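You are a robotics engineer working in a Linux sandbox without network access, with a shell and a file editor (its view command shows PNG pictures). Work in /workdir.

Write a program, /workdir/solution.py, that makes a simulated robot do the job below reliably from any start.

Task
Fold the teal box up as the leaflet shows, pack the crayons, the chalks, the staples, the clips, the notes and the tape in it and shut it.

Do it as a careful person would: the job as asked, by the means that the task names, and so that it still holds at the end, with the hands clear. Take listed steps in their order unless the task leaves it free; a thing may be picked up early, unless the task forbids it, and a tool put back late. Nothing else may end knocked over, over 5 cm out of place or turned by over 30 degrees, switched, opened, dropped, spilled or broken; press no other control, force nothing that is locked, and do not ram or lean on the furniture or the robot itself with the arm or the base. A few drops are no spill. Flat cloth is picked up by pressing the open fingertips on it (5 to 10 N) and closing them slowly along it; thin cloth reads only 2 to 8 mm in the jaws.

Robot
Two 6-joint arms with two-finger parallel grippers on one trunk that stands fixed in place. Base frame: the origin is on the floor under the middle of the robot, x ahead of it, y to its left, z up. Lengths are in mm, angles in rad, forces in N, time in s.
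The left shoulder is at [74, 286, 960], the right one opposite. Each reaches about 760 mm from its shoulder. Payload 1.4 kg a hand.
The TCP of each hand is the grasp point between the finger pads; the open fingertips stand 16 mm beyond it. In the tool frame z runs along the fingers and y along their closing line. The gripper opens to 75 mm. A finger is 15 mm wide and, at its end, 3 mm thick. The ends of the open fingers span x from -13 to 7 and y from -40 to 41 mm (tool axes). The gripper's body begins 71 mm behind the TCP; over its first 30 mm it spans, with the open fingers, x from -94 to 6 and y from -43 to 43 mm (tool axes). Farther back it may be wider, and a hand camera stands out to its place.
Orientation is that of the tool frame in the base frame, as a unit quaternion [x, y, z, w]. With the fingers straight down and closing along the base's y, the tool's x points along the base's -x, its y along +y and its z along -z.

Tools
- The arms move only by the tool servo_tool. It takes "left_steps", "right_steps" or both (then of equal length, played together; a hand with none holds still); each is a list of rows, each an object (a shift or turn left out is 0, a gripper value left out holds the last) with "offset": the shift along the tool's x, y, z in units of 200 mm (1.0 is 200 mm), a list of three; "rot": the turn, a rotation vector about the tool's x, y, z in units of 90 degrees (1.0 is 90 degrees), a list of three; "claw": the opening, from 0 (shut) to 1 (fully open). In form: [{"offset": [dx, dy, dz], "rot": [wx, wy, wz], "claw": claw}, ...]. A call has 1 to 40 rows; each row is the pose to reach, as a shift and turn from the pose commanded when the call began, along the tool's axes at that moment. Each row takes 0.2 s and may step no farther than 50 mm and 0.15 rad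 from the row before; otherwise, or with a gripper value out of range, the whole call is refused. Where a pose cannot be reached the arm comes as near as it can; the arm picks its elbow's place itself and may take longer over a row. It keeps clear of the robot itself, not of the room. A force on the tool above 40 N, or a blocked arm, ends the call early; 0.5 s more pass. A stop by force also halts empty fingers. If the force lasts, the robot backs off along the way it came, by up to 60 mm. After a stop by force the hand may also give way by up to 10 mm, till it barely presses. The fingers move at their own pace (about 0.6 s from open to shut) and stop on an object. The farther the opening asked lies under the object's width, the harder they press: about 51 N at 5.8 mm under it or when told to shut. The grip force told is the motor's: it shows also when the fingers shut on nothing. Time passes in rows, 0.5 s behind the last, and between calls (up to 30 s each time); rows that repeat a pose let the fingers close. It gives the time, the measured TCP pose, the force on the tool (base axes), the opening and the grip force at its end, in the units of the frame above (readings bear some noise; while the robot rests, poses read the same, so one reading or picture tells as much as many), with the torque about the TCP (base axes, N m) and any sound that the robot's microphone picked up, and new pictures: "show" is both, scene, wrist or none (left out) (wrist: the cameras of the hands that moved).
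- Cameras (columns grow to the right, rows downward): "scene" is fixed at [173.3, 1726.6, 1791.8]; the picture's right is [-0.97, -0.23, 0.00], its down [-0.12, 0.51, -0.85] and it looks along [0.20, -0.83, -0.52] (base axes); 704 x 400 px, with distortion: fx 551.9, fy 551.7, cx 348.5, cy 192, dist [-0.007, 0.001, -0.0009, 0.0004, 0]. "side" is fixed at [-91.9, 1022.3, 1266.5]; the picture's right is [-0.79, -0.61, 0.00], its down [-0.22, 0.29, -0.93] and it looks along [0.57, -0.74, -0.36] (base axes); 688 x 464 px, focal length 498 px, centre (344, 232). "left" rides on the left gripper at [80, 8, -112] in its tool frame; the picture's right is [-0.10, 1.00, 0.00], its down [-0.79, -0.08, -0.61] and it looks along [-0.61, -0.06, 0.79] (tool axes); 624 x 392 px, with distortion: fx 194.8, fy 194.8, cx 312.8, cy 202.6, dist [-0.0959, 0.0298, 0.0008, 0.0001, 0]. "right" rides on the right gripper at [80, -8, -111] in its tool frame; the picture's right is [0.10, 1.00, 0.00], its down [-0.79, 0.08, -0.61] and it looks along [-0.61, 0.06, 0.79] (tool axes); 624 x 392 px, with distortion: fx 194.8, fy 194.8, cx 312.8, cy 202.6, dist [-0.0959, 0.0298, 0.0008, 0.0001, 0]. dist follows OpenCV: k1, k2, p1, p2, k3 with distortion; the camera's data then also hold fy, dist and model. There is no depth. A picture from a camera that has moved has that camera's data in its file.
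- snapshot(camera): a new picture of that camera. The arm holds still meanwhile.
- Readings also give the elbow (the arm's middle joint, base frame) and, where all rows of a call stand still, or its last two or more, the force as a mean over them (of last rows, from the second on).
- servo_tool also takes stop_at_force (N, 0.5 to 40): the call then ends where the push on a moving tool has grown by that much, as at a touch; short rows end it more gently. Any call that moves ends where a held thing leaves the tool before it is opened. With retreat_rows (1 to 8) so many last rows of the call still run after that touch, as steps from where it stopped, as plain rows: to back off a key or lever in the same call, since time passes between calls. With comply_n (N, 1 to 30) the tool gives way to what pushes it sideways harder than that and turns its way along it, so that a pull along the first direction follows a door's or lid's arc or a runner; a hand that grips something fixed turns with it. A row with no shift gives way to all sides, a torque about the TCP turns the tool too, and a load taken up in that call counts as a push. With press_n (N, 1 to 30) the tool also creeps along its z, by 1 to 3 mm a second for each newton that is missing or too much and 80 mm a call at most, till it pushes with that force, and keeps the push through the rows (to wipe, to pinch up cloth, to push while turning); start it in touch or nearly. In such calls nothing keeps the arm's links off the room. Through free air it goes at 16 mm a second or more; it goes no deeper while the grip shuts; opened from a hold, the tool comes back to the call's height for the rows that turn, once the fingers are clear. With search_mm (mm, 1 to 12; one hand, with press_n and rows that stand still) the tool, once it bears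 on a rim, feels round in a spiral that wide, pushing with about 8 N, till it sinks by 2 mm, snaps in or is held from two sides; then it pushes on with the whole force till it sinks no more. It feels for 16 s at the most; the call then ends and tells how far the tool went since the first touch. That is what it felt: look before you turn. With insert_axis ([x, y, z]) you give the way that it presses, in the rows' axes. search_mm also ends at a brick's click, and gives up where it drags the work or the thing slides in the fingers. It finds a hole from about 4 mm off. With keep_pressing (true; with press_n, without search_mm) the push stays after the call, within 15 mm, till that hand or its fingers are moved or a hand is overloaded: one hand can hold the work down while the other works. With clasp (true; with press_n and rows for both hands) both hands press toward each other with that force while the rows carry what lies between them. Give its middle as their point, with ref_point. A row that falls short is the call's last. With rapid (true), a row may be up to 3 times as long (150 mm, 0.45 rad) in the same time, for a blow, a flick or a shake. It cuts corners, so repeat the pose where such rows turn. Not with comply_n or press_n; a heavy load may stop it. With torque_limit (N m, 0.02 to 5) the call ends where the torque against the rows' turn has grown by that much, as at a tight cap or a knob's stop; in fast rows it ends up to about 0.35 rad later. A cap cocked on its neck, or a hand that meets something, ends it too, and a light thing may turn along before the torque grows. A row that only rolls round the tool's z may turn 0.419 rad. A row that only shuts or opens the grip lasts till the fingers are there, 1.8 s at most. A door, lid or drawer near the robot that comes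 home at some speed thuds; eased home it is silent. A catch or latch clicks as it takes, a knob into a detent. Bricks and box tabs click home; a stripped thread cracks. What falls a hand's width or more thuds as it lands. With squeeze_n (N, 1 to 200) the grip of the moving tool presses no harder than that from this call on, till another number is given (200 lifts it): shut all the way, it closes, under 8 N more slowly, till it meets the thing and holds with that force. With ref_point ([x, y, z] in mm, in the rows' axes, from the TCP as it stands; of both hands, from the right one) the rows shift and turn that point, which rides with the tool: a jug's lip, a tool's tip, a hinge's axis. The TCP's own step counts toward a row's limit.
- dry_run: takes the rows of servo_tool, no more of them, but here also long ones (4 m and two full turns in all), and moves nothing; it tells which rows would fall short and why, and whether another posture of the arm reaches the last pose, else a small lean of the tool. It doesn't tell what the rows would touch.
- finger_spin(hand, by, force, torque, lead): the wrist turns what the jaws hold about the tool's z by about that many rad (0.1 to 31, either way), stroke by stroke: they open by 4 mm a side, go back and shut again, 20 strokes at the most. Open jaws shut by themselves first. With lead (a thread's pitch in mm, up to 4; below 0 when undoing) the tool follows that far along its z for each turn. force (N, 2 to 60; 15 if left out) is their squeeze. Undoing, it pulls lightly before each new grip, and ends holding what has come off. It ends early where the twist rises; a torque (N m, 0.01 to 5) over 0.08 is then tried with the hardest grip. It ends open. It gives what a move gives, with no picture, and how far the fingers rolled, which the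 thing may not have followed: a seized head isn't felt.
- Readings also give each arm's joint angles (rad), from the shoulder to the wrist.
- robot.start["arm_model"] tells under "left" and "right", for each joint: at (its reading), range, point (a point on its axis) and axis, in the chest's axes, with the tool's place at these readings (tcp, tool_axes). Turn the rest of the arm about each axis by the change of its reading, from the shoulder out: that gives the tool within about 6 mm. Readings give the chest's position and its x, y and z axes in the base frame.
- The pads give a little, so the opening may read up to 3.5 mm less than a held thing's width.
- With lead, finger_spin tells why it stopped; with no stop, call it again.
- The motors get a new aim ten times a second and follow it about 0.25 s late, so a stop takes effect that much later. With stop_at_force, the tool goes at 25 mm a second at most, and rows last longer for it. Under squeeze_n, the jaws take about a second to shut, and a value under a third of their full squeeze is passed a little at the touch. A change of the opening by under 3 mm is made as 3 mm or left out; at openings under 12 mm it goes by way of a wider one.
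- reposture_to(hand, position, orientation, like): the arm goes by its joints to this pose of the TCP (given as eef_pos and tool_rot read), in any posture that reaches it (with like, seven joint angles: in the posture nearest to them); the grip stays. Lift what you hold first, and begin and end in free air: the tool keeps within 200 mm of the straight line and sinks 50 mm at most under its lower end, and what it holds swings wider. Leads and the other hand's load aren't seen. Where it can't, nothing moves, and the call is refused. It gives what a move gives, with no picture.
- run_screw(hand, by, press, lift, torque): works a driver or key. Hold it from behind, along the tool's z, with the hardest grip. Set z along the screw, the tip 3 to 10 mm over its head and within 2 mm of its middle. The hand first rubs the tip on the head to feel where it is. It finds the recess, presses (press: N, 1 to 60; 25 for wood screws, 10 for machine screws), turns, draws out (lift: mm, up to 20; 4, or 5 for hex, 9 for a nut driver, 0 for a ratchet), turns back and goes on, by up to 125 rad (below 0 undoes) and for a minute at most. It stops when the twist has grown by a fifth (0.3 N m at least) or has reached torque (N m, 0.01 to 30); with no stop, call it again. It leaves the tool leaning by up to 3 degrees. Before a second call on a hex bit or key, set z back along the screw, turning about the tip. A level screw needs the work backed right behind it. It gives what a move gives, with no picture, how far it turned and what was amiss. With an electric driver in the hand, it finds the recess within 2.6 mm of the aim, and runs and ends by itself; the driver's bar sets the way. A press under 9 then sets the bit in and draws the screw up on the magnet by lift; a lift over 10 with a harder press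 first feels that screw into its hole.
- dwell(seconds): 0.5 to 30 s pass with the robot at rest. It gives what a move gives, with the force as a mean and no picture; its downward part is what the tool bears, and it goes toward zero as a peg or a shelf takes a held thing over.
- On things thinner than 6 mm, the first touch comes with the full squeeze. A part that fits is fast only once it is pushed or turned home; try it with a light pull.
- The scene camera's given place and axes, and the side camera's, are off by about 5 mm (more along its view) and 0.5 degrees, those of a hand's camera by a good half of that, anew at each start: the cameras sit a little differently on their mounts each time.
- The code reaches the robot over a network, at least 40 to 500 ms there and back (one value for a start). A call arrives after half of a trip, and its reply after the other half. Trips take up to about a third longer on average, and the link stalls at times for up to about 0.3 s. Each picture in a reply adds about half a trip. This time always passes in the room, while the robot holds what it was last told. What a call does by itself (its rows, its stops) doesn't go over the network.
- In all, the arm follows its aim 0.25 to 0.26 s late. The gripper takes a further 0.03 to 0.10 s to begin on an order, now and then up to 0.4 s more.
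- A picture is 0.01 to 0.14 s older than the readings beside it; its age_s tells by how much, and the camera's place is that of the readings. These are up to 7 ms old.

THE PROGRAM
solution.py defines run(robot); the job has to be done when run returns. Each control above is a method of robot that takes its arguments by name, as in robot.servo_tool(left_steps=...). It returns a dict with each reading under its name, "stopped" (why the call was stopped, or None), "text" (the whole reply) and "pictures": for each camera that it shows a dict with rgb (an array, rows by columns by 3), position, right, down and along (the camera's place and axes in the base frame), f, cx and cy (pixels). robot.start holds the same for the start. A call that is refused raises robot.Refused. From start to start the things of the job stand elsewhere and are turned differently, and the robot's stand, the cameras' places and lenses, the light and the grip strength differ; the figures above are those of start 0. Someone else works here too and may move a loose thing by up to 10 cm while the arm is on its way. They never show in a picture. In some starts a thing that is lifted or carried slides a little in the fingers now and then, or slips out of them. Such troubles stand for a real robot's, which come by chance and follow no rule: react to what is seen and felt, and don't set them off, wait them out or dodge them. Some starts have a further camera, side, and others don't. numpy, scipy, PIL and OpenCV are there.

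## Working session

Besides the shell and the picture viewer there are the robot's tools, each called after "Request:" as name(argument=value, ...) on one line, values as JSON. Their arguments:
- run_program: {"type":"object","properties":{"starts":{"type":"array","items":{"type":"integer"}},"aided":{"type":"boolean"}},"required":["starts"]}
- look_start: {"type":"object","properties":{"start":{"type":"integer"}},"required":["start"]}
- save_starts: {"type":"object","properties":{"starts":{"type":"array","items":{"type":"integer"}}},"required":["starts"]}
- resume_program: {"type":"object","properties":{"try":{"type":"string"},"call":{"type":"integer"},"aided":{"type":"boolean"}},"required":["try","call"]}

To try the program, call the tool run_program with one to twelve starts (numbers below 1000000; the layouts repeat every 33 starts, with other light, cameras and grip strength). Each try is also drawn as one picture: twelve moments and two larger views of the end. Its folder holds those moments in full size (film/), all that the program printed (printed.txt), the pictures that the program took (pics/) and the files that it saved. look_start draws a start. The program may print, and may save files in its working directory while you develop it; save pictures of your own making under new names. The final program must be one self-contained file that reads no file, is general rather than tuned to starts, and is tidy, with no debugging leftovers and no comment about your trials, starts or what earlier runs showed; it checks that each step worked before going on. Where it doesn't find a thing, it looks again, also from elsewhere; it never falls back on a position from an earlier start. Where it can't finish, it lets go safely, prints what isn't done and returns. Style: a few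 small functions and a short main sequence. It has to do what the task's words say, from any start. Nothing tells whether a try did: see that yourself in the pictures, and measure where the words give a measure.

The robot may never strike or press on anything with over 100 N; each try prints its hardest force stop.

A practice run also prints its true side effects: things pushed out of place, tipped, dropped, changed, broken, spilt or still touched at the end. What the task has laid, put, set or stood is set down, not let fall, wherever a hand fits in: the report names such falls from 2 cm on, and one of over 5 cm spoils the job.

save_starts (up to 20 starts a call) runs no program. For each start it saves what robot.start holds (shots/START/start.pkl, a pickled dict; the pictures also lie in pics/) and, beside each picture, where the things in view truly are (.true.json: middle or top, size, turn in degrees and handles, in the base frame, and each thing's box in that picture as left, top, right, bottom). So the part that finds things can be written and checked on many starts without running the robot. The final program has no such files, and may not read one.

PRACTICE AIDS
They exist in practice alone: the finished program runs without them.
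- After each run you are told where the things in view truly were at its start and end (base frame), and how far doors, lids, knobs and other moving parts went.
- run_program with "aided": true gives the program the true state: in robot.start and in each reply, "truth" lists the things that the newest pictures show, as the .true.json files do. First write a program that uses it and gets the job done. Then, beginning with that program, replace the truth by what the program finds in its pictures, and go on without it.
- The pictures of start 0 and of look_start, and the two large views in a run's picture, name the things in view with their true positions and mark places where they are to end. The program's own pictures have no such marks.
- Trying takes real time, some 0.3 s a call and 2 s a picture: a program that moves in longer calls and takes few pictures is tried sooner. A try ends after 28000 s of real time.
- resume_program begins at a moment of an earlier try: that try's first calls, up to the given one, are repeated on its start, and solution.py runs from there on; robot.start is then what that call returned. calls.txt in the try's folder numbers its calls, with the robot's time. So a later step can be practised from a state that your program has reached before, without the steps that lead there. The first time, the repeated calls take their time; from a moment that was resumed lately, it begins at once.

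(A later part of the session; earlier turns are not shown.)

```bash
cd /workdir; cat src/d_arm.py; cat src/f_plan.py
```

```text
# ---------------------------------------------------------------- the arms

JOINTS = [0, 1, 3, 4, 5, 6]
STIFFNESS = np.array([80, 80, 80, 10, 10, 10]) * 1e3         # N mm per rad
STICTION = np.array([4.5, 13, 10, 9, 7.5, 7.5]) / 1e3        # rad by which a joint trails its command
PLATFORM_FRONT, PLATFORM_LEVELS = 140, (845, 905)             # what the arms stand on
FINGER_END, JAWS = 16.0, 75.0
FINGER_OUTLINE = np.array([(-27.1, 0, -28), (-6.8, 0, -2), (5.2, 0, 0), (5.2, 3.1, 0), (5, 5.6, -14), (5, 8.7, -30)])
FINGER = np.array([(x, y, z) for xs, ys, z in (((-7, 5), (0, 3), 0), ((-70, 6), (0, 20), -76)) for x in xs for y in ys])
BODY = np.array(list(itertools.product((-94, 8), (-45, 45), (-74, -150))))
CAMERA = np.array(list(itertools.product((55, 105), (-30, 30), (-111, -151))))
UPPER_ARM, FOREARM, WRIST, ELBOW_BEND = 264.0, 252.2, 74.0, 0.2402

# Balls that stand for the arm: their middles, seen from the end of their link, and their radii.
FOREARM_BALLS = np.array([(0, 0, -170, 30), (0, 0, -80, 36), (0, 0, 0, 46)])
WRIST_BALLS = np.array([(-6, 0, -55, 46), (-72, 0, 0, 33)])
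HAND_BALLS = np.array([(-46, 0, -165, 35), (-44, 0, -112, 32), (87, 0, -142, 14), (-85, 50, -85, 15), (-85, -50, -85, 15),
                       (0, 48, -83, 12), (0, -48, -83, 12), (35, 0, -135, 14), (-30, 0, -35, 32), (0, 0, -5, 30)])
RADII = np.float32(np.vstack([FOREARM_BALLS, WRIST_BALLS, HAND_BALLS])[:, 3])
CUBE = np.array(list(itertools.product((-1, 1), repeat=3)))

Aim = collections.namedtuple('Aim', 'pose gap push', defaults=(None, None, (0, 0, 0)))


def hand_parts(gap):
    """The corners of the fingers, the gripper's body and the camera, in the frame of the fingertips."""
    return [(FINGER + Y * gap / 2) * [1, side, 1] for side in (1, -1)] + [BODY, CAMERA]


def pointing(point, yaw, pitch=0, roll=0):
    """The fingertips at a point, pointing down and by pitch toward yaw."""
    return pose(Rotation.from_euler('ZYZ', [yaw, 180 - pitch, roll], degrees=True).as_matrix(), point)


class Arm:
    """One arm: its kinematics, what was learnt of its errors and what it was last told.  Poses are the fingertips'."""

    def __init__(self, start, name):
        model = start['arm_model'][name]
        chest = np.round(start['chest position'], -1)
        self.name = name
        self.axes, self.pivots = unit(np.array(model['axis'])[JOINTS]), np.array(model['point'])[JOINTS] + chest
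        self.twists = [np.vstack([np.c_[np.cross(np.eye(3), axis), np.cross(pivot, axis)], np.zeros(4)])
                       for axis, pivot in zip(self.axes, self.pivots)]
        self.sign = np.sign(self.axes[0, 2])
        self.rest = np.array(model['at'])[JOINTS]
        self.low, self.high = np.array(model['range'])[JOINTS].T
        tool = Rotation.from_matrix(np.array(model['tool_axes']).T).as_matrix()
        self.home = pose(tool, model['tcp'] + chest) @ shift(0, 0, FINGER_END)
        self.shoulder = np.r_[self.pivots[0, :2], self.pivots[1, 2]]
        outward = 50 * np.sign(self.shoulder[1])
        self.parked = pointing(self.shoulder + apply(turn(Z, outward), [235, 0, 10]), outward)
        self.offsets, self.middles = np.zeros(6), self.balls_at_rest()
        self.gap, self.load, self.most_give, self.margin = JAWS, None, 92, 40
        self.note(start)
        self.restart()
        self.lens = View(start['pictures'][name])
        self.mount = inv(self.command @ shift(0, 0, FINGER_END)) @ self.lens.pose
        self.hide_hand(self.lens)

    def balls_at_rest(self):
        """The middles of the balls of the forearm, the wrist and the hand at the start."""
        slopes = np.degrees(np.cumsum(self.rest[1:4]) - [0, ELBOW_BEND, 0])
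        base = shift(*self.shoulder) @ turn(Z, np.degrees(self.rest[0]) * self.sign) @ shift(20, 0, 0)
        ends = np.cumsum([turn(Y, slope)[:3, 2] * length for slope, length in zip(slopes, (UPPER_ARM, FOREARM, WRIST))], 0)
        frames = [base @ shift(*end) @ turn(Y, slope) for end, slope in zip(ends[1:], slopes[1:])] + [self.home]
        return [apply(frame, balls[:, :3]) for frame, balls in zip(frames, (FOREARM_BALLS, WRIST_BALLS, HAND_BALLS))]

    def note(self, reply):
        self.read = np.array(reply[self.name + '_joint angles'])[JOINTS]
        self.opening = reply[self.name + '_opening']
        self.force = np.array(reply[self.name + '_wrist_force'])
        self.measured = pose(Rotation.from_quat(reply[self.name + '_tool_rot']).as_matrix(), reply[self.name + '_eef_pos'])

    def restart(self, stopped=True):
        """Go on from where the arm has got to.  After a stop the robot too takes that for the commanded pose."""
        self.command, self.goal = self.measured if stopped else self.command, self.tip()
        self.joints, self.lead, self.push = self.read, np.zeros(6), np.zeros(3)

    def links(self, joints):
        """How each link has moved from where it was at the start."""
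        angles = np.moveaxis(joints - self.rest, -1, 0)[..., None, None]
        turns = [np.eye(4) + np.sin(angle) * twist + (1 - np.cos(angle)) * (twist @ twist)
                 for twist, angle in zip(self.twists, angles)]
        return list(itertools.accumulate(turns, np.matmul))

    def tip(self, joints=None):
        return self.links((self.read if joints is None else joints) + self.offsets)[-1] @ self.home

    def solve(self, poses):
        """The joints for each of the poses, and how much room each leaves to the arm's limits (rad)."""
        sign, upper, fore, bend = self.sign, UPPER_ARM, FOREARM, ELBOW_BEND
        across, along = poses[..., :3, 0], poses[..., :3, 2]
        wrist = poses[..., :3, 3] - 44 * across - (166.4 + FINGER_END) * along - self.shoulder
        out = unit(wrist * [1, 1, 0])
        slope = np.arctan2((along * out).sum(-1), along[..., 2]) % (2 * np.pi)
        normal = out * np.cos(slope)[..., None] - Z * np.sin(slope)[..., None]
        radius = norm(wrist[..., :2], axis=-1) - 20 - WRIST * np.sin(slope)
        height = wrist[..., 2] - WRIST * np.cos(slope)
        stretch = (radius ** 2 + height ** 2 - upper ** 2 - fore ** 2) / (2 * upper * fore)
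        elbow = np.arccos(np.clip(stretch, -1, 1))
        lift = np.arctan2(radius, height) - np.arctan2(fore * np.sin(elbow), upper + fore * np.cos(elbow))
        roll = np.arctan2((across * np.cross(along, normal)).sum(-1), (across * normal).sum(-1))
        joints = np.stack([sign * np.arctan2(out[..., 1], out[..., 0]), lift, elbow + bend, slope - lift - elbow - bend,
                           np.arccos(sign * (along * np.cross(Z, out)).sum(-1)), sign * roll], -1) - self.offsets
        room = np.minimum(joints - self.low, self.high - joints).min(-1)
        return joints, np.minimum(room, 2 * (0.98 - stretch))

    def balls(self, joints, push=None):
        """The middles of the balls that stand for the arm at these joints, or where it is told to go so as to push."""
        links = self.links(joints + self.offsets + (0 if push is None else self.give(joints, push)))
        return np.concatenate([spots_at(links[link], middles) for link, middles in zip((2, 3, 5), self.middles)], -2)

    def room(self, poses, down=0):
        """The room that each pose leaves to the arm's limits, to its own foot and, as it bears down, to the platform."""
        joints, room = self.solve(poses)
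        balls = self.balls(joints[room > 0], -down * Z if down else None)
        slab = np.hypot(np.maximum(balls[..., 0] - PLATFORM_FRONT, 0), np.maximum(abs(balls[..., 2] - 829) - 10, 0)) - RADII
        foot = norm(np.maximum(balls - self.shoulder - 40 * Z, [-np.inf, -np.inf, 0]), axis=-1) - RADII
        room[room > 0] = np.minimum(room[room > 0], (np.minimum(slab.min(-1), foot[:, 3:].min(-1) - 38) - self.margin) / 100)
        return room

    def nearest(self, target):
        """The joints for a pose, the hand leaning and rolling just as much as it takes to get there."""
        leans = np.radians(np.r_[0:70:0.25, 0:-50:-0.25])
        poses = np.repeat(target[None], len(leans), 0)
        side = unit(np.cross(target[:3, 3] - self.shoulder, Z))
        poses[:, :3, :3] = Rotation.from_rotvec(np.outer(leans, side)).as_matrix() @ target[:3, :3]
        for _ in range(2):
            roll = self.solve(poses)[0][:, 5]
            excess = (roll - np.clip(roll, self.low[5] + 0.04, self.high[5] - 0.04)) * self.sign
            poses[:, :3, :3] = poses[:, :3, :3] @ Rotation.from_rotvec(np.outer(-excess, Z)).as_matrix()
        joints, room = self.solve(poses)
        return np.clip(joints[np.argmin(abs(leans) + 1e3 * np.maximum(0.02 - room, 0))], self.low, self.high)

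    def line(self, aims, step):
        """Rows of joints, gap and push that go straight from aim to aim, by step mm at a time."""
        rows = []
        for target, gap, push in aims:
            target, push = self.goal if target is None else target, np.array(push, float)
            self.gap = self.gap if gap is None else gap
            distance, angle = apart(self.goal, target)
            count = int(np.ceil(max(distance / step, angle / min(7, 0.6 * step), norm(push - self.push) / 3, 1)))
            rows += [(self.nearest(blend(self.goal, target, part)), self.gap, self.push + (push - self.push) * part)
                     for part in np.arange(1, count + 1) / count]
            self.goal, self.push = target, push
        return rows

    def swing(self, target, gap=None):
        """Rows that go to a pose joint by joint, never lower than at either end."""
        ends = np.array([self.nearest(self.goal), self.nearest(target)])
        self.goal, self.push, self.gap = self.tip(ends[1]), np.zeros(3), self.gap if gap is None else gap
        heights = [self.tip(joints)[2, 3] for joints in ends]
        count = int(np.ceil(max(apart(self.tip(ends[0]), self.goal)[0] / 35, np.ptp(ends, axis=0).max() / 0.11, 1)))
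        rows = []
        for part in np.arange(1, count + 1) / count:
            joints = ends[0] + (ends[1] - ends[0]) * part
            sag = heights[0] + (heights[1] - heights[0]) * part - self.tip(joints)[2, 3]
            rows.append((self.nearest(shift(0, 0, sag) @ self.tip(joints)) if sag > 1 else joints, self.gap, self.push))
        return rows

    def give(self, joints, push):
        """How far the soft joints give under a push, short of where the robot would take the arm for blocked."""
        links = self.links(joints)
        point = links[-1][..., :3, :] @ self.home[:, 3]
        slopes = np.stack([np.cross(link[..., :3, :3] @ axis, point - link[..., :3, :] @ np.r_[pivot, 1])
                           for link, axis, pivot in zip(links, self.axes, self.pivots)], -2)
        bend = (slopes * push[..., None, :]).sum(-1) / STIFFNESS
        return bend * np.minimum(1, self.most_give / np.maximum(norm(bend[..., None, :] @ slopes, axis=-1), 1))

    def order(self, joints, push):
        """The pose to command so that the soft joints come to these angles and press with this force."""
        self.lead = np.clip(self.lead + 3 * (joints - self.joints), -STICTION, STICTION)
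        self.joints = joints
        asked = joints + self.lead + self.give(joints, push)
        return self.links(np.clip(asked, self.low + 0.006, self.high - 0.006))[-1] @ self.home @ shift(0, 0, -FINGER_END)

    def rows(self, orders):
        """The rows of a call that takes the arm through these poses and gaps."""
        moves, self.command = [(inv(self.command) @ command, gap) for command, gap in orders], orders[-1][0]
        return [{'offset': list(move[:3, 3] / 200), 'rot': list(rotvec(move[:3, :3]) / (np.pi / 2)),
                 'claw': float(np.clip(gap / JAWS, 0, 1))} for move, gap in moves]

    def hide_hand(self, view):
        for corners in hand_parts(self.opening)[:3]:
            view.hide(view.project(apply(inv(self.mount), corners)))

    def view(self, picture):
        """The hand camera's picture, placed by the corrected kinematics and with the robot itself masked."""
        view = View(picture)
        view.pose = self.tip() @ self.mount
        self.hide_hand(view)
        pixels = np.argwhere(view.clear[::8, ::8])[:, ::-1] * 8
        for height in (level for level in PLATFORM_LEVELS if level < view.pose[2, 3]):
            for x, y in pixels[view.on_plane(pixels, height)[:, 0] < PLATFORM_FRONT]:
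                view.clear[max(y - 6, 0):y + 7, max(x - 6, 0):x + 7] = 0
        return view

    def fit_mount(self, views):
        """Correct the camera's place on the hand by where the open fingers show in these pictures."""
        dark = -np.mean([view.rgb.max(2) for view in views], 0)
        corners = FINGER_OUTLINE + Y * self.opening / 2
        pieces = [(a + (b - a) * part, unit(b - a)) for a, b in zip(corners, corners[1:])
                  for part in (np.linspace(0.15, 0.85, 6) if norm(b - a) > 5 else [0.5])]
        points, along = (np.vstack([part, part * [1, -1, 1]]) for part in map(np.array, zip(*pieces)))
        points, along, change = apply(inv(self.mount), points), along @ self.mount[:3, :3], np.zeros(3)
        outward = np.cross(unit(points), along) * np.repeat([-1, 1], len(pieces))[:, None]
        for reach in (12, 8, 4, 2):
            pixels, normals = views[0].outline(points - change, along, outward)
            edges, fall = find_edges(dark, pixels, normals, reach)
            change = settle(lambda x: ((views[0].project(points - x) - edges) * normals).sum(1)[fall > 6],
                            change, np.full(3, 4.0), reach / 8)[0]
        self.mount = self.mount @ shift(*change)


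class Rig:
    """Both arms, moved through the robot's calls."""

    def __init__(self, robot):
        self.robot = robot
        self.left, self.right = self.arms = [Arm(robot.start, name) for name in ('left', 'right')]
        self.clicks = 0

    def note(self, reply):
        self.clicks += reply['text'].count('click')
        for arm in self.arms:
            arm.note(reply)

    def other(self, arm):
        return self.right if arm is self.left else self.left

    def play(self, tracks, **options):
        """Play each arm's rows together."""
        count = max(map(len, tracks.values()))
        rows = [{arm: rows[min(index, len(rows) - 1)] for arm, rows in tracks.items()} for index in range(count)]
        self.send([{arm: (arm.order(joints, push), gap) for arm, (joints, gap, push) in row.items()} for row in rows], options)

    def send(self, orders, options):
        """Send poses and gaps to the robot in steps that it takes.  Card that slips from the jaws is no reason to stop."""
        steps, last = [], {arm: arm.command for arm in orders[0]}
        for order in orders:
            pieces = 1 + int(max(max(np.divide(apart(last[arm], order[arm][0]), (48, 8.2))) for arm in order))
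            steps += [{arm: (blend(last[arm], command, (piece + 1) / pieces), gap) for arm, (command, gap) in order.items()}
                      for piece in range(pieces)]
            last = {arm: command for arm, (command, _) in order.items()}
        for index in range(0, len(steps), 40):
< truncated lines 247-272 >
..., **options)

    def wait(self, seconds):
        self.note(self.robot.dwell(seconds=seconds))

    def picture(self, arm):
        """What a hand's camera sees once the arm has come to rest."""
        self.wait(0.5)
        view, other = arm.view(self.robot.snapshot(camera=arm.name)['pictures'][arm.name]), self.other(arm)
        parts = [apply(other.tip(), corners) for corners in hand_parts(other.opening)]
        parts += [middle + max(radius, 40) * CUBE for middle, radius in zip(other.balls(other.read), RADII[:7])]
        for corners in (apply(inv(view.pose), corners) for corners in parts):
            if corners[:, 2].min() > 10:
                view.hide(view.project(corners))
        return view
# ---------------------------------------------------------------- choosing how to work, and where

# Ways to do a step: for each, its data, the hand's poses in the box frame and a penalty.  The footing must lie on the
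# table.  The hand bears down with the given force; that shifts it along its reach, so it should work across that.
# Where the step takes two hands, the other one presses the box down at one of the held points, or goes through one
# of the held sets of poses, clear of the walls.  The swept points rise in the step and must not be under the platform.
# The box must leave room for a hand in the shunned pose, which is given in the base frame.
Ways = collections.namedtuple('Ways', 'options poses penalties footing down across held walls swept shunned',
                              defaults=(0, 0 * X, None, None, [0 * X], shift(0, 0, 0)))

HOLD = 16
LEANS = np.array([turn(X, tilt) @ turn(Y, -pitch) @ turn(Z, roll)
                  for tilt in (0, -20, 20) for roll in (0, -45, 45) for pitch in (10, 25, 40)])
CELL, CELLS = np.array([25, 30, 15]), np.array([41, 45, 24])     # the grid of places (x, y, yaw) for the box


def clearance(poses, gap, points):
    """How far the hand stays from these points, and its body from the table, in each pose in the box frame."""
    parts = hand_parts(gap)
    room = spots_at(poses, np.vstack([parts[0][4:], parts[1][4:], *parts[2:]]))[..., 2].min(-1)
    local = (points - poses[..., None, :3, 3]) @ poses[..., :3, :3]
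    for part in parts:
        faces = np.unique(ConvexHull(part).equations.round(3), axis=0)
        room = np.minimum(room, (local @ faces[:, :3].T + faces[:, 3]).max(-1).min(-1))
    return room


def strain(room):
    return 40 * np.maximum(0.3 - room, 0) + 1e3 * np.maximum(0.08 - room, 0)


def arms_apart(first, second):
    """The room between two arms; the last but two axes of their balls list poses, of which any two may meet."""
    radii = [np.tile(RADII, balls.shape[-3]) for balls in (first, second)]
    a, b = (np.float32(balls).reshape(*balls.shape[:-3], -1, 3) for balls in (first, second))
    squares = (a * a).sum(-1)[..., None] + (b * b).sum(-1)[..., None, :] - 2 * a @ np.swapaxes(b, -1, -2)
    return ((np.sqrt(abs(squares)) - radii[1]).min(-1) - radii[0]).min(-1)


def bearing(arm, poses, down):
    """The arm's balls in these poses, and where it is told to go so as to bear down in them."""
    joints = arm.solve(poses)[0]
    return np.concatenate([arm.balls(joints, push) for push in ([None, -down * Z] if down else [None])], -3)


def coming(arm, poses):
    """The arm's balls on its way from where it is parked to just over each of these poses."""
    start, ends = arm.solve(arm.parked)[0], arm.solve(shift(0, 0, 70) @ poses)[0]
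    return arm.balls(start + (ends[..., None, :] - start) * np.array([[0.5], [0.75], [1]]))


def holds(arm, frames, held, leans):
    """Sets of poses in which an arm could hold the box, for each of the frames."""
    if held.ndim > 2:
        return frames[:, None, None] @ held
    spots = spots_at(frames, held)
    out = unit((spots - arm.shoulder) * [1, 1, 0])
    poses = np.tile(np.eye(4), (*spots.shape[:2], 1, 1))
    poses[..., :3, :] = np.stack([-out, np.cross(Z, out), 0 * out - Z, spots], -1)
    return (poses[:, :, None] @ leans).reshape(len(frames), -1, 1, 4, 4)


def holding(job, worker, ways, frames, places, poses):
    """The other hand's holds in each frame, and what each costs while the worker goes through its poses in these places."""
    arm = job.other(worker)
    spots = holds(arm, frames, ways.held, LEANS if len(frames) == 1 else LEANS[:3])
    walls = clearance(inv(frames)[:, None] @ spots[:, :, 0], 0, ways.walls)
    own = (strain(arm.room(spots, HOLD).min(-1)) + 25 * (1 + spots[..., -1, 2, 2]) + 3 * intrusion(job, spots).max(-1)
           + 4 * np.maximum(12 - walls, 0))
    balls, theirs = bearing(arm, spots, HOLD), np.hstack([coming(worker, poses[:, 0]), bearing(worker, poses, ways.down)])
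    between = np.array([arms_apart(balls[place], other) for place, other in zip(places, theirs)])
    return spots, own[places] + 0.5 * np.maximum(45 - between, 0) + 2 * np.maximum(18 - between, 0)


def costs(job, ways, frames):
    """The cost of each way for each arm, with the box in each of these frames."""
    poses, across = frames[:, None, None] @ ways.poses, frames[:, None, :3, :3] @ ways.across
    overhang = sum(np.maximum(limit - spots_at(frames, points)[..., 0].min(1), 0)
                   for limit, points in ((job.edge, ways.footing), (PLATFORM_FRONT + 15, ways.swept)))
    gaps = norm(spots_at(frames, job.raised()[::3])[:, :, None] - apply(ways.shunned, HAND_SPOTS), axis=-1).min((1, 2))
    overhang += 0.4 * np.maximum(80 - gaps, 0)
    table = np.zeros((len(frames), 2, 1)) + ways.penalties + (5 * overhang[:, None] + 3 * intrusion(job, poses).max(2))[:, None]
    for own, arm in zip(np.swapaxes(table, 0, 1), job.arms):
        reach = (poses[..., :3, 3] - arm.shoulder) * [1, 1, 0]
        own += strain(arm.room(poses, ways.down).min(2)) + np.maximum(norm(reach, axis=-1).max(2) - 450, 0) / 6
        own += 100 * np.maximum(abs((unit(reach[:, :, 0]) * across).sum(-1) + 0.1) - 0.5, 0)
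        if ways.held is not None:
            hopeful = own <= np.minimum(own.min(1, keepdims=True) + 15, max(own.min() + 15, 45))
            places, index = np.unique(np.nonzero(hopeful)[0], return_inverse=True)
            own[hopeful] += holding(job, arm, ways, frames[places], index, poses[hopeful])[1].min(1)
            own[~hopeful] += 300
    return table


def choose(job, ways):
    """The best arm and way where the box lies; the other arm is parked."""
    table = costs(job, ways, job.frame[None])[0]
    arm, way = np.unravel_index(table.argmin(), table.shape)
    park(job, job.arms[1 - arm])
    trace(job, job.arms[arm], f'choose {table.min():.0f}')
    return job.arms[arm], ways.options[way]


def choose_pair(job, ways):
    """The best working arm and way for two hands, and the other hand's poses in the box frame; the worker is parked."""
    frames, places = job.frame[None], [0] * len(ways.poses)
    spots, extras = zip(*(holding(job, arm, ways, frames, places, job.frame @ ways.poses) for arm in job.arms))
    table = costs(job, ways._replace(held=None), frames)[0, ..., None] + extras
    arm, way, hold = np.unravel_index(table.argmin(), table.shape)
    park(job, job.arms[arm])
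    trace(job, job.arms[arm], f'choose hold {(inv(job.frame) @ spots[arm][0, hold])[0, :3, 3].round()} cost {table.min():.0f} {extras[arm][way, hold]:.0f}')
    return job.arms[arm], ways.options[way], inv(job.frame) @ spots[arm][0, hold]


def press(job, arm, spot, gap=None, force=HOLD):
    """Come down gently on a spot of the box and bear on it."""
    job.move(arm, job.aims([shift(0, 0, 13) @ spot], gap), squeeze_n=200)
    job.move(arm, job.aims([shift(0, 0, -3) @ spot] * 2) + job.aims([spot], down=force), step=1.7)


def hold_floor(job, ways, path, height, force=HOLD):
    """Press the floor down with one hand and bring the other over the start of its path; gives that arm and its way."""
    arm, option, (spot,) = choose_pair(job, ways)
    hover(job, job.other(arm), spot, 0, 70)
    press(job, job.other(arm), spot, 0, force)
    start = path(option)[0]
    job.travel(arm, job.frame @ shift(0, 0, height) @ start.pose, start.gap)
    measure(job, arm, job.picture(arm))
    return arm, option


def lift_off(job, arm):
    job.move(arm, [Aim(), Aim(shift(0, 0, 8) @ arm.goal), Aim(shift(0, 0, 100) @ arm.goal)])


def pinch(point, direction, flip):
    """The jaws across the flat card, their tips at this point of it and pointing this way along it."""
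    along = np.r_[cos_sin(direction), 0]
    return pose(np.array([np.cross(flip * Z, along), flip * Z, along]).T, [*point, CARD / 2])


def side_grips(job, rows, pitches, depth):
    """Grips from above on the sides that stand up, and their penalties."""
    sides = {name: sign for name, sign in (('left side', -1), ('right side', 1)) if job.angles[name] > 50}
    grips = np.array([job.panel(name) @ pinch((sign * (152 - depth), y), 90 + sign * 90 + pitch, flip)
                      for name, sign in sides.items() for y in rows for pitch in pitches for flip in (1, -1)])
    return grips, 3 * np.maximum(8 - clearance(grips, 24, job.raised(sides)), 0)


def grasp(job, arm, grip, gap, force):
    """Close the jaws on a standing panel."""
    hover(job, arm, grip @ shift(0, 0, -45), gap, 25)
    job.move(arm, job.aims([grip @ shift(0, 0, -45), grip]), step=12)
    job.move(arm, job.aims([grip] * 4, 0), squeeze_n=force)
    if arm.opening < 0.8:
        raise Stopped


def release(job, arm, gap):
    back = arm.goal @ shift(0, 0, -45)
    job.move(arm, [Aim()] * 2 + [Aim(None, gap)] * 3 + [Aim(back), Aim(shift(0, 0, 45) @ back)], squeeze_n=200)


def crowding(job, frames):
    """By how much the box comes too near to other things, or to the robot, in each of these frames."""
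    rim = spots_at(frames, job.rim()[::6])
    return np.maximum(12 - np.minimum(on_map(job.clearing, rim), rim[..., 0] - np.where(rim[..., 2] > TABLE + 60, 145, 100)).min(-1), 0)


def carry(job, arm, grip, route):
    """Take the box by a side and slide it along a route."""
    park(job, job.other(arm))
    grasp(job, arm, grip, 30, 30)
    job.move(arm, [Aim(shift(0, 0, 4) @ frame @ grip) for frame in route] + [Aim(route[-1] @ grip)], step=15)
    job.frame = route[-1]
    release(job, arm, 30)
    look(job, arm)


def free_places(job):
    """The cells of the grid round the box through which it may slide, its own first, and the frames there."""
    cells = np.indices(CELLS).reshape(3, -1).T
    places = place_of(job.frame) + ((cells + CELLS // 2) % CELLS - CELLS // 2) * CELL
    near = (abs(places[:, :2] - [job.edge + 180, 210]) < [150, 290]).all(1) | (cells == 0).all(1)
    frames = np.array([on_table(*place) for place in places[near]])
    middles = spots_at(frames, [job.rim().mean(0)])[:, 0, 0]
    free = (crowding(job, frames) <= crowding(job, frames[0]) + 1) & (middles >= min(job.edge + 65, middles[0]))
    return cells[near][free], frames[free]


def slides(job, frames, pairs, grips, penalties):
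    """The least effort of sliding the box from the first frame to each, and the step before on that way.

    Nodes number the frames: first with the box let go, then for each grip of each arm.
    """
    poses, count = frames[:, None] @ grips, len(frames)
    tolls = np.hstack([strain(arm.room(poses) - intrusion(job, poses) / 50) for arm in job.arms])
    usable, (a, b) = tolls < 45, pairs.T
    (pair, hand), (place, grip) = np.nonzero(usable[a] & usable[b]), np.nonzero(usable)
    lengths = 0.7 * norm(np.c_[(frames[a] - frames[b])[:, :2, 3] / 30, (frames[a] - frames[b])[:, :2, 0] * 4], axis=1)
    efforts = np.r_[lengths[pair] + tolls[a[pair], hand] / 15, 3 + np.tile(penalties, 2)[grip] / 2 + tolls[usable] / 6]
    ends = np.r_[a[pair] + count * (hand + 1), place], np.r_[b[pair] + count * (hand + 1), place + count * (grip + 1)]
    return dijkstra(coo_matrix((efforts, ends), 2 * [count + tolls.size]), False, 0, True)


def plan_carries(job, steps, limit, urgent):
    """The carries that take the box to the best place for these steps, and the cost of the urgent ones there."""
    (cells, frames), (grips, penalties) = free_places(job), side_grips(job, (-25, 25), range(-30, 31, 15), 28)
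    pairs = cKDTree(cells, boxsize=CELLS).query_pairs(1.5, output_type='ndarray')
    efforts, before = slides(job, frames, pairs, grips, penalties + 15 * (1 + grips[:, 2, 2]))
    count = len(frames)
    each, wanted = np.full((len(steps), count), 1e3), np.nonzero(np.isfinite(efforts[:count]))[0]
    for row, ways in zip(each, steps):
        for batch in np.array_split(wanted, len(wanted) // 200 + 1):
            row[batch] = costs(job, ways, frames[batch]).min((1, 2))
        wanted = wanted[each[0, wanted] <= each[0].min() + 100]
    worst = each[:urgent].max(0)
    around = np.bincount(pairs.ravel(), np.minimum(worst, 150)[pairs[:, ::-1].ravel()] - 40, count) / 18
    target = (worst + np.minimum(each, 2 * limit).sum(0) + 0.2 * around + efforts[:count] + 5 * crowding(job, frames)).argmin()
    nodes = [target]
    while nodes[0]:
        nodes.insert(0, before[nodes[0]])
    hops = [(divmod(hand - 1, len(grips)), np.array(list(part)) % count)
            for hand, part in itertools.groupby(nodes, lambda node: node // count) if hand]
    trace(job, job.left, f'arrange {worst[0]:.0f} -> {place_of(frames[target]).round()} {each[:, target].round()} hops {[(arm, len(p)) for (arm, _), p in hops]}')
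    return [(job.arms[arm], grips[grip], frames[route]) for (arm, grip), route in hops], worst[target]


def arrange(job, steps, limit=18, urgent=1):
    """Unless the urgent first of these steps go well where the box lies, slide it to where all of them go best."""
    enough = limit
    for _ in range(3):
        here = max(costs(job, ways, job.frame[None]).min() for ways in steps[:urgent])
        if here <= enough or max(map(job.angles.get, SIDES)) <= 50:
            return
        carries, there = plan_carries(job, steps, limit, urgent)
        for details in carries if there < here - 10 else ():
            carry(job, *details)
        enough = max(limit, there + 20)


def review(job, guesses, certain=True):
    """Find out with the nearer hand's camera which guess at the box's angles is true; if one must be, the other helps."""
    for arm in sorted(job.arms, key=lambda arm: norm(job.local(arm)[:3, 3]))[:1 + certain]:
        attempt(job, park, job, job.other(arm))
        if examine(job, arm, guesses, certain):
            mark(job)
            return True
    require(not certain, 'the box was lost from sight')
    return False


def work_on(job, name, wanted, step, tries):
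    """Repeat a step till a panel rests at the wanted angle or beyond, looking after each time; tells whether it does."""
    for _ in range(tries):
        if job.angles[name] >= wanted:
            break
        attempt(job, step)
        before = job.angles[name]
        review(job, outcomes(job, name, *((-60, 108) if 'ear' in name else (max(before - 12, 0), min(before + 60, 108)))))
    return job.angles[name] >= wanted
```

```bash
cd /workdir; cat src/i_pack.py; cat src/j_lid.py
```

```text
# ---------------------------------------------------------------- packing

AWKWARD = 35                                                 # the cost of a grip beyond which a thing is nudged first


def slot_of(job, name):
    """Where a thing goes in the box: on the floor, or on the other one of its stack if that is packed."""
    stack = THINGS[name].stack
    below = sum(thing.size[2] for other, thing in THINGS.items() if thing.stack == stack and other not in job.things)
    return np.array([stack, 10, CARD + below])


def grips_on(name):
    """Grips across a thing's width, in its frame, with the lowest corner of the fingertips on what it stands on."""
    yaws = range(0, 360, {'tape': 30, 'notes': 90}.get(name, 180))
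    hands = np.array([pointing((0, 0, 0), yaw, pitch) for yaw in yaws for pitch in range(-20, 41, 10)])
    tips = hands[:, :3, 2] * [8, 8, 0] - Z * spots_at(hands, FINGERTIPS[:4])[..., 2].min(1)[:, None]
    return np.array([shift(*tip) @ hand for tip, hand in zip(tips, hands)]), np.repeat(yaws, len(hands) // len(yaws))


def is_inside(job, name):
    return (abs(apply(inv(job.frame), job.things[name][:3, 3]))[:2] < [100, 66]).all()


def obstacles(job, name):
    """Points on the other things and on the box."""
    return np.vstack([apply(job.frame, job.raised())] + [apply(job.things[other], top_of(other)) for other in job.things if other != name])


def reaching(job, arm, name, frame, hands, gap):
    """The cost for an arm of coming down to each of these poses in the frame of a thing."""
    room = np.minimum(arm.room(frame @ hands), arm.room(frame @ shift(0, 0, 60) @ hands))
    free = clearance(hands, gap, apply(inv(frame), obstacles(job, name)))
    return strain(room) + 3 * intrusion(job, frame @ hands) + 8 * np.maximum(8 - free, 0) + 15 * (1 + hands[:, 2, 2])


def fetching(job, name, frame):
    """The cost for each arm of each grip on a thing that lies in this frame."""
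    return np.array([reaching(job, arm, name, frame, grips_on(name)[0], min(THINGS[name].size[1] + 24, JAWS)) for arm in job.arms])


def pack_ways(job, name):
    """The ways to take a thing from where it lies to its slot: the grip on it and its frame in the box."""
    (grips, yaws), efforts = grips_on(name), fetching(job, name, job.things[name])
    options = [(grip, shift(*slot_of(job, name)) @ turn(Z, way - yaw)) for way in (90, -90) for grip, yaw in zip(grips, yaws)]
    poses = np.array([[shift(0, 0, height) @ slot @ grip for height in (3, 70)] for grip, slot in options])
    free = clearance(poses, THINGS[name].size[1] + 6, job.raised()).min(1)
    ways = Ways(options, poses, np.tile(efforts, 2) + 8 * np.maximum(4 - free, 0), floor_points([-60, 60]))
    return ways if is_inside(job, name) else ways._replace(shunned=job.things[name] @ grips[efforts.min(0).argmin()])


def level_of(job, frame):
    return BOARD if on_map(job.clearing, frame[None, :3, 3])[0] == 0 else TABLE


def seek(job, name):
    """Look for a thing all over the table."""
    for _ in range(2):
        frame = locate(survey(job), name, BOARD)
        if frame is not None:
            job.things[name] = frame
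            return
    raise Failed(f'the {name} could not be found')


def sight(job, arm, name, grip):
    """Hover over a thing, looking till it stays put; tells whether it is about where it was thought to be."""
    for _ in range(3):
        known = job.things[name]
        job.travel(arm, known @ shift(0, 0, 60) @ grip, JAWS)
        seen = locate([job.picture(arm)], name, level_of(job, known))
        if seen is None:
            seek(job, name)
            return False
        period = {'tape': 1, 'notes': 90}.get(name, 180)
        twist = (place_of(seen)[2] - place_of(known)[2] + period / 2) % period - period / 2
        job.things[name] = pose(known[:3, :3], seen[:3, 3]) @ turn(Z, twist)
        distance, angle = apart(known, job.things[name])
        if distance > 45 or angle > 20 or distance < 10:
            return distance < 10 and angle <= 20
    return False


def slide_cost(job, name, move):
    """What it costs to grip a thing after this move in its own frame, and to bump or to leave its footing on the way."""
    frame = job.things[name]
    gaps = cKDTree(obstacles(job, name)).query([apply(frame, top_of(name) + part * move) for part in (0, 0.5, 1)])[0].min(1)
    corners = apply(frame, corners_of(name) + move)
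    astray = ((on_map(job.clearing, corners) == 0) != (frame[2, 3] == BOARD)) | (corners[:, 0] < job.edge)
    return min(fetching(job, name, frame @ shift(*move)).min(), 1e3) ** 0.7 * 3 + 8 * max(min(gaps[0], 10) - gaps.min(), 0) + 200 * astray.mean()


def nudges(job, name):
    """Ways to slide a thing with the shut fingertips, from behind it or else on its top: cost, arm, pose and move."""
    frame, size = job.things[name], np.array(THINGS[name].size)
    for ahead in (X, Y, -X, -Y):
        cost, stroke = min((slide_cost(job, name, stroke * ahead), stroke) for stroke in (30, 50, 70))
        spots = [6 * Z - (abs(size @ ahead) / 2 + margin) * ahead for margin in (12, 18, 25, 32)]
        spots.append(size * Z - (abs(size @ ahead) / 2 - 9) * ahead)
        for arm in job.arms:
            yaw = heading(-apply(inv(frame), arm.shoulder))
            hands = np.array([pointing(spot, yaw, pitch, roll) for spot in spots for pitch in range(10, 61, 5) for roll in (0, 90, -90)])
            own = np.where(hands[:, 2, 3] > 6, 25, 8 * np.maximum(5 - clearance(hands, 0, top_of(name)), 0))
            own += reaching(job, arm, name, frame, hands, 0)
            yield cost + own.min(), arm, hands[own.argmin()], (stroke + 6) * ahead


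def nudge(job, name):
    """Slide a thing that is too far off or too near to another to where it can be gripped."""
    cost, arm, hand, move = min(nudges(job, name), key=lambda way: way[0])
    trace(job, arm, f'choose nudge {cost:.0f} {hand[:3, 3]} {move} pitch {np.degrees(np.arccos(-hand[2, 2])):.0f} {(job.things[name] @ hand)[2, :2].round(1)}')
    park(job, job.other(arm))
    if sight(job, arm, name, hand):
        spot, down = job.things[name] @ hand, -Z * (7 if hand[2, 3] > 6 else 0.5)
        job.move(arm, [Aim(shift(0, 0, 45) @ spot, 0)] * 3 + [Aim(shift(0, 0, 14) @ spot)], step=10, squeeze_n=200)
        job.move(arm, [Aim(shift(0, 0, -3) @ spot), Aim(spot, 0, down)], step=1.5)
        job.things[name] = job.things[name] @ shift(*move)
        end = job.things[name] @ hand
        job.move(arm, [Aim(end, 0, 2 * unit((end - spot)[:3, 3]) + down), Aim(None, 0, down)], step=6)
        trace(job, arm, 'nudged')
        lift_off(job, arm)
        sight(job, arm, name, hand)


def take(job, arm, name, grip):
    """Feel for what the thing stands on with the open fingertips, grip it and lift it."""
    width, spot = THINGS[name].size[1], job.things[name] @ grip
    job.move(arm, [Aim(shift(0, 0, 35) @ spot, min(width + 24, JAWS)), Aim(shift(0, 0, 10) @ spot)], step=12, squeeze_n=200)
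    job.move(arm, [Aim(shift(0, 0, -7) @ spot, None, -2 * Z)], step=1.5)
    spot = shift(0, 0, (arm.tip() - spot)[2, 3] + 4.5) @ spot
    trace(job, arm, f'touch {(arm.tip() - job.things[name] @ grip)[:3, 3]}')
    job.move(arm, [Aim(spot)] * 2 + [Aim(spot, 0)] * 6, squeeze_n=GRIP)
    arm.load = name
    if job.holds(arm):
        job.move(arm, [Aim(shift(0, 0, 30) @ spot)], step=8)
    else:
        job.move(arm, [Aim(None, min(width + 24, JAWS))] * 4, squeeze_n=200)
        arm.load = None


def put(job, arm, grip, slot):
    """Set the held thing down in its slot, unless it is lost on the way."""
    hover(job, arm, slot @ grip, None, 70)
    if job.holds(arm):
        job.move(arm, job.aims([shift(0, 0, 10) @ slot @ grip]), step=10)
        job.move(arm, job.aims([shift(0, 0, -3) @ slot @ grip], down=1.5), step=1.5)
        trace(job, arm, f'set {(job.local(arm) - slot @ grip)[:3, 3]}')
        here, gap, arm.load = shift(0, 0, (arm.tip() - arm.goal)[2, 3] + 1) @ arm.goal, arm.opening + 8, None
        job.move(arm, [Aim(here, gap)] * 4 + [Aim(shift(0, 0, 70) @ here)], step=10, squeeze_n=200)


def is_packed(job, arm, name):
    """Whether the thing is seen lying in its slot."""
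    slot = slot_of(job, name)
    for height, roll in ((90, 0), (130, 50), (130, -50)):
        job.travel(arm, job.frame @ job.from_shoulder(arm, np.add(slot, Z * height), 10, roll), JAWS)
        view = job.picture(arm)
        spots = [apply(inv(job.frame), view.on_plane(patch, TABLE + slot[2] + 18)) for patch in patches(view, name)]
        if any((abs(spot.mean(0) - slot)[:2] < [28, 45]).all() and np.ptp(spot, axis=0).max() > 25 for spot in spots):
            return True
    return False


def fetch(job, name):
    """Take a thing to its slot; tells whether it was set down there."""
    arrange(job, [pack_ways(job, name), lid_ways(job)], 60)
    arm, (grip, slot) = choose(job, pack_ways(job, name))
    if sight(job, arm, name, grip):
        attempt(job, take, job, arm, name, grip)
    carried = job.holds(arm)
    for _ in range(3):
        if job.holds(arm):
            attempt(job, put, job, arm, shift(0, 0, 2.5) @ grip, slot)
    require(not job.holds(arm), f'the {name} could not be set down')
    released, arm.load = carried and arm.load is None, None
    return released and is_packed(job, arm, name)


def pack(job, name):
    """Pack a thing, from wherever it is found if it slips.  If it falls into the box and cannot be gripped, it stays there."""
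    for index in range(16):
        awkward, inside = pack_ways(job, name).penalties.min() > AWKWARD, is_inside(job, name)
        if not inside and index % 4 < 3 and (awkward or index % 8 == 6):
            attempt(job, nudge, job, name)
        elif inside and (awkward or index > 8) or fetch(job, name):
            del job.things[name]
            return mark(job)
    raise Failed(f'the {name} could not be packed')
# ---------------------------------------------------------------- the lid

# One hand is hooked over the lid's hinge: its leading fingertip lies on the lid, the other behind the back wall.
AJAR, BENT, HOOK_LEAN, LID_HINGE = 67, 22, 33, np.array([0, 74, 46.3])
# The angles of the back wall and the lid, the fingertip's reach from the lid's hinge, and its push forward and down.
RISING = [(60, 4, 82, 2, -0.3), (75, 6, 68, 3.2, 2), (88, 8, 54, 4.4, 4), (90, 15, 52, 5.5, 4)]


def on_lid(job, hand, wall, lid, reach, forward=0, down=0):
    """The aim at which the hook touches the lid at these angles; while the lid leans back, the finger meets its edge."""
    hand = turn(X, 0.85 * max(lid - AJAR, 0)) @ hand
    span, frame = hand[:3, 1] * np.sign(hand[1, 1]), job.panel('lid', {'back wall': wall, 'lid': lid})
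    slope = max(np.arctan2(-hand[:3, 2] @ frame[:3, 2], -hand[:3, 2] @ frame[:3, 1]) + 0.2, 0)
    tip = apply(frame, [0, 253 - (134 - reach) * np.cos(slope), (reach - 134) * np.sin(slope)])
    tip += hand[:3, 2] / hand[2, 2] * max(6 - tip[2], 0)
    gap = min((reach * cos_sin(max(lid, AJAR))[1] + 5) / span[1], JAWS) * np.interp(wall, (45, 75), (0, 1))
    return Aim(shift(*tip + span * gap / 2) @ hand, gap, (0, -forward, -down))


def lid_path(job, hand):
    """The aims that bring the back wall up and start the lid on its way over.

    The finger must not slide down the edge of a lid that lies flat, or that buckles.  A lid that is bent already is
    pushed low down, or the wall stays behind.
    """
    wall, lid = job.angles['back wall'], job.angles['lid']
    if lid > BENT:
        end = on_lid(job, hand, 90, AJAR - 6, 52, 5.5, 2)
        return [Aim(shift(0, 125, 0) @ end.pose, end.gap), end]
    reach = np.interp(wall, (12, 22), (106, 84))
    arc = [(angle, lid, min(reach + (angle - wall) / 4, 108), 0.5, -1) for angle in np.arange(wall, 50, 7)]
    rising = [(row[0], max(row[1], lid), *row[2:]) for row in RISING if row[0] > wall + 5 or row[0] == 90]
    return [on_lid(job, hand, *row) for row in [(wall - 8, lid, reach), *arc, *rising]]


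def felt_lid(job, arm):
    """The lid's angle and the hook's reach, going by where the leading fingertip is."""
    _, y, z = min((apply(job.local(arm), side * Y * arm.opening / 2) - LID_HINGE for side in (1, -1)), key=lambda tip: tip[1])
    return heading([z, -y]) + 1.5, np.hypot(y, z)


def at_front(jaws, y, z, back=0, down=0, gap=45):
    """The aim with the upper fingertip at a point before the box, the lower one 17 mm farther out."""
    up = jaws[:3, 1] * np.sign(jaws[2, 1])
    return Aim(shift(*[0, y, z] - up * gap / 2) @ pose(jaws[:3, :3]), gap, (0, back, -down))


def lid_ways(job):
    """Hooks for one hand; the other first holds the front wall in its jaws and then pushes the tuck."""
    hands = [turn(Y, tilt) @ pointing((0, 0, 0), -90, HOOK_LEAN, roll) for tilt in (-15, 0, 15) for roll in (-90, 90)]
    poses = np.array([[on_lid(job, hand, *row).pose for row in ((25, 0, 82), (75, 6, 68), (90, 90, 52), (90, AJAR, 52))]
                      for hand in hands])
    fronts = [[at_front(pointing((0, 0, 0), 90, lean, roll) @ turn(Y, tilt), y, z, gap=gap).pose
               for y, z, lean, gap in ((-71, 48, 58, 15), (-105, 95, 68, 45), (-59, 56, 68, 45))]
              for tilt in (-20, -10, 0, 10, 20) for roll in (-90, 90)]
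    return Ways(hands, poses, 60 * abs(poses[:, 0, 0, 2]) ** 2, floor_points([-60, 50]), 12, held=np.array(fronts),
                walls=job.raised(FLAP, {'back wall': 90, 'lid': 55})[::2], swept=lid_corners(job))


def lower_lid(job, arm, hand, grip):
    """Bring the lid over till it is nearly ajar while the other hand holds the front wall; gives the hook's aims."""
    def hook(lid, forward, down):
        return job.placed([on_lid(job, hand, 90, lid, reach, forward, down)])

    holder, path, reach = job.other(arm), lid_path(job, hand), 52
    press(job, holder, grip, 15, 14)
    leaving = job.aims([grip, shift(0, -8, 5) @ grip, shift(0, -40, 8) @ grip])
    job.move(holder, [Aim(None, None, job.frame[:3, :3] @ [0, 6, -15])], step=3)
    job.travel(arm, job.frame @ path[0].pose @ shift(0, 0, -60), path[0].gap)
    measure(job, arm, job.picture(arm))
    for part in [path[:3], path[3:5], path[5:-4], path[-4:-2], path[-2:]] if len(path) > 9 else [path]:
        job.move(arm, job.placed(part), step=10)
        trace(job, arm, f'rise {((arm.tip() - arm.goal)[:3, 3] @ job.frame[:3, :3]).round()}')
    if job.angles['lid'] > BENT:
        job.move(arm, hook(AJAR - 8, 2.4, 2.5), step=4)
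    else:
        for down in (6.5, 9, 11):
            if felt_lid(job, arm)[1] > 60:
                job.move(arm, hook(15, 5.5, down), step=5)
        reach = np.clip(felt_lid(job, arm)[1], 44, 64)
        job.move(arm, [hook(lid, *np.multiply(310 / reach, cos_sin(lid)))[0] for lid in np.linspace(23, AJAR - 5, 5)], step=8)
    trace(job, arm, f'hook {np.round(felt_lid(job, arm))} {(arm.tip() - arm.goal)[:3, 3] @ job.frame[:3, :3]}')
    if felt_lid(job, arm)[1] > 72:
        raise Stopped
    job.move(holder, leaving, step=15)
    return hook


def see_tuck(job, arm, frame):
    """The box's frame as this arm sees it, and the lid's angle by the dark line under the tuck; none shows once it is in."""
    def along(image, spots):
        pixels = view.project(apply(inv(view.pose) @ frame, spots[:, None] + np.outer(range(-80, 81, 5), X)))
        return np.ma.masked_where(sample(view.clear, pixels, 0) == 0, sample(image, pixels))

    view, angles = job.picture(arm), {**job.angles, 'back wall': 90, 'lid': AJAR}
    frame, _, _, share = fit_box(view, frame, angles, {}, (16, 8, 4), (inv(frame) @ arm.tip())[:3, 3], 0.3, ['lid'])
    if share < 0.1:
        raise Stopped
    wall, lids = np.array([(0, -75.5, z) for z in range(14, 62)]), np.arange(45, 84)
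    green, teal = along(view.rgb[..., 1], wall), np.percentile(along(view.tint, wall).compressed(), 70)
    edges = np.array([apply(job.panel('tuck', {'back wall': 90, 'lid': lid}), [0, 294, 0]) for lid in lids])
    above, below = (along(view.tint, edges + step * Z).clip(0, teal) for step in (2, -2))
    lid = lids[(above - below).mean(1).argmax()]
    darkest = np.ma.median(green.min(0) / np.ma.median(green, 0))
    trace(job, arm, f'edge {lid} dark {darkest:.2f} share {share:.2f}')
    return frame, lid if darkest < 0.62 else None


def push_tuck(job, arm, hook, jaws, frame, lid):
    """Bend the tuck in with the other hand's upper fingertip and lower it behind the front wall; tells whether it gave."""
    def both(fronts, *hooked):
        aims = placed(frame, [at_front(jaws, *row) for row in fronts])
        job.play({pusher: pusher.line(aims, 3), **({arm: arm.line(hook(*hooked), 2.5)} if hooked else {})})
        trace(job, pusher, f'tuck {(pusher.tip() - pusher.goal)[:3, 3] @ frame[:3, :3]} {np.round(felt_lid(job, arm))}')
        return ((pusher.tip() - pusher.goal)[:3, 3] @ frame[:3, :3])[1:]

    pusher, felt = job.other(arm), felt_lid(job, arm)[0]
    _, y, z = apply(job.panel('tuck', {'back wall': 90, 'lid': lid}), [0, 280, 0])
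    both([(y - 10, z + 3, 0, 0, 53), (y, z, 2, 0.5, 53)])
    back, up = both([((y - 56) / 2, z - 2.5, 6, 1.5, 53), (-56, z - 5, 10, 2, 53)], felt, 5.5, 1.5)
    if back > -9 and -6.5 < up < 9:
        back, up = both([(-58, 60, 11, 3)], felt + 76 - lid, 8, 8)
        if back > -9 and up < 9:
            both([(-60, 56, 9, 1)], felt + 81 - lid, 7, 11)
            both([(-63, 57, 3), (-82, 62)], felt + 83 - lid, 4, 10)
            return True
    _, _, height = apply(inv(frame) @ pusher.tip(), Y * np.sign(jaws[2, 1]) * 22.5)
    both([(-70, height, 3), (-105, height)], felt, 2, 3)
    return False


def tuck_in(job, arm, hook, jaws, frame):
    """Set the lid just ajar by eye and push the tuck in, till it is seen to be in; tells whether it is."""
    pusher, aimed, pushed = job.other(arm), AJAR - 6, False
    for _ in range(12):
        job.move(pusher, placed(frame, [at_front(jaws, -105, 95)]), step=15)
        frame, lid = see_tuck(job, pusher, frame)
        if lid is None and pushed:
            return True
        lid = lid or AJAR + 8
        if AJAR - 3 <= lid <= AJAR + 4:
            pushed = push_tuck(job, arm, hook, jaws, frame, lid)
            if pushed:
                continue
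        aimed, pushed = np.clip(aimed + 0.8 * np.clip(AJAR - lid, -9, 9), 40, 76), False
        job.move(arm, hook(aimed, 2.4, 4.4), step=4)
    return False


def close_once(job):
    """Lower the lid and tuck it in; then press it home and keep it so while its creases settle."""
    arm, hand, (grip, jaws, _) = choose_pair(job, lid_ways(job))
    hover(job, job.other(arm), grip, 15)
    frame = job.frame
    hook = lower_lid(job, arm, hand, grip)
    inside = tuck_in(job, arm, hook, jaws, frame)
    job.move(job.other(arm), placed(frame, [at_front(jaws, -115, 95), at_front(jaws, -125, 130)]), step=15)
    if inside:
        job.move(arm, hook(88, 3, 22) + hook(94, 3, 22) * 4, step=3)
        job.wait(20)
        trace(job, arm, 'home')
        job.angles.update({'back wall': 88, 'lid': 92, 'tuck': 90})
    job.move(arm, [Aim(), Aim(shift(0, 0, 8) @ arm.goal), Aim(shift(0, 25, 160) @ arm.goal)], step=10)


def press_lid(job):
    """Press a lid whose tuck is in down on its front part, and keep it so while its creases settle."""
    spots = np.array([pointing([0, -40, 48], yaw, pitch) for yaw in range(0, 360, 30) for pitch in (5, 20)])
    arm, spot = choose(job, Ways(spots, spots[:, None], 60 * (1 + spots[:, 2, 2]), floor_points([-60, 50]), down=14))
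    hover(job, arm, spot, 0, 110)
    job.move(arm, job.aims([shift(0, 0, 40) @ spot]) + job.aims([shift(0, 0, 12) @ spot], down=3), step=5)
    press(job, arm, spot, 0, 14)
    job.wait(30)
    lift_off(job, arm)


def shut_lid(job):
    """Shut the lid, and see that it stays down."""
    def is_tucked():
        return job.angles['lid'] + job.angles['back wall'] > 150

    tucked = [{'lid': lid, 'back wall': 88, 'tuck': 90} for lid in (74, 80, 86, 92, 96)]
    sprung = [{'lid': lid, 'back wall': wall, 'tuck': min(job.angles['tuck'], 70) - 4}
              for lid in range(6, 61, 6) for wall in range(30, 73, 6)]
    for _ in range(6):
        if not is_tucked():
            arrange(job, [lid_ways(job)], 35)
        attempt(job, press_lid if is_tucked() else close_once, job)
        job.wait(10)
        if not (is_tucked() and review(job, tucked, certain=False)):
            review(job, sprung + tucked)
        if job.angles['lid'] + job.angles['back wall'] > 172:
            return
    raise Failed('the lid would not stay shut')
```

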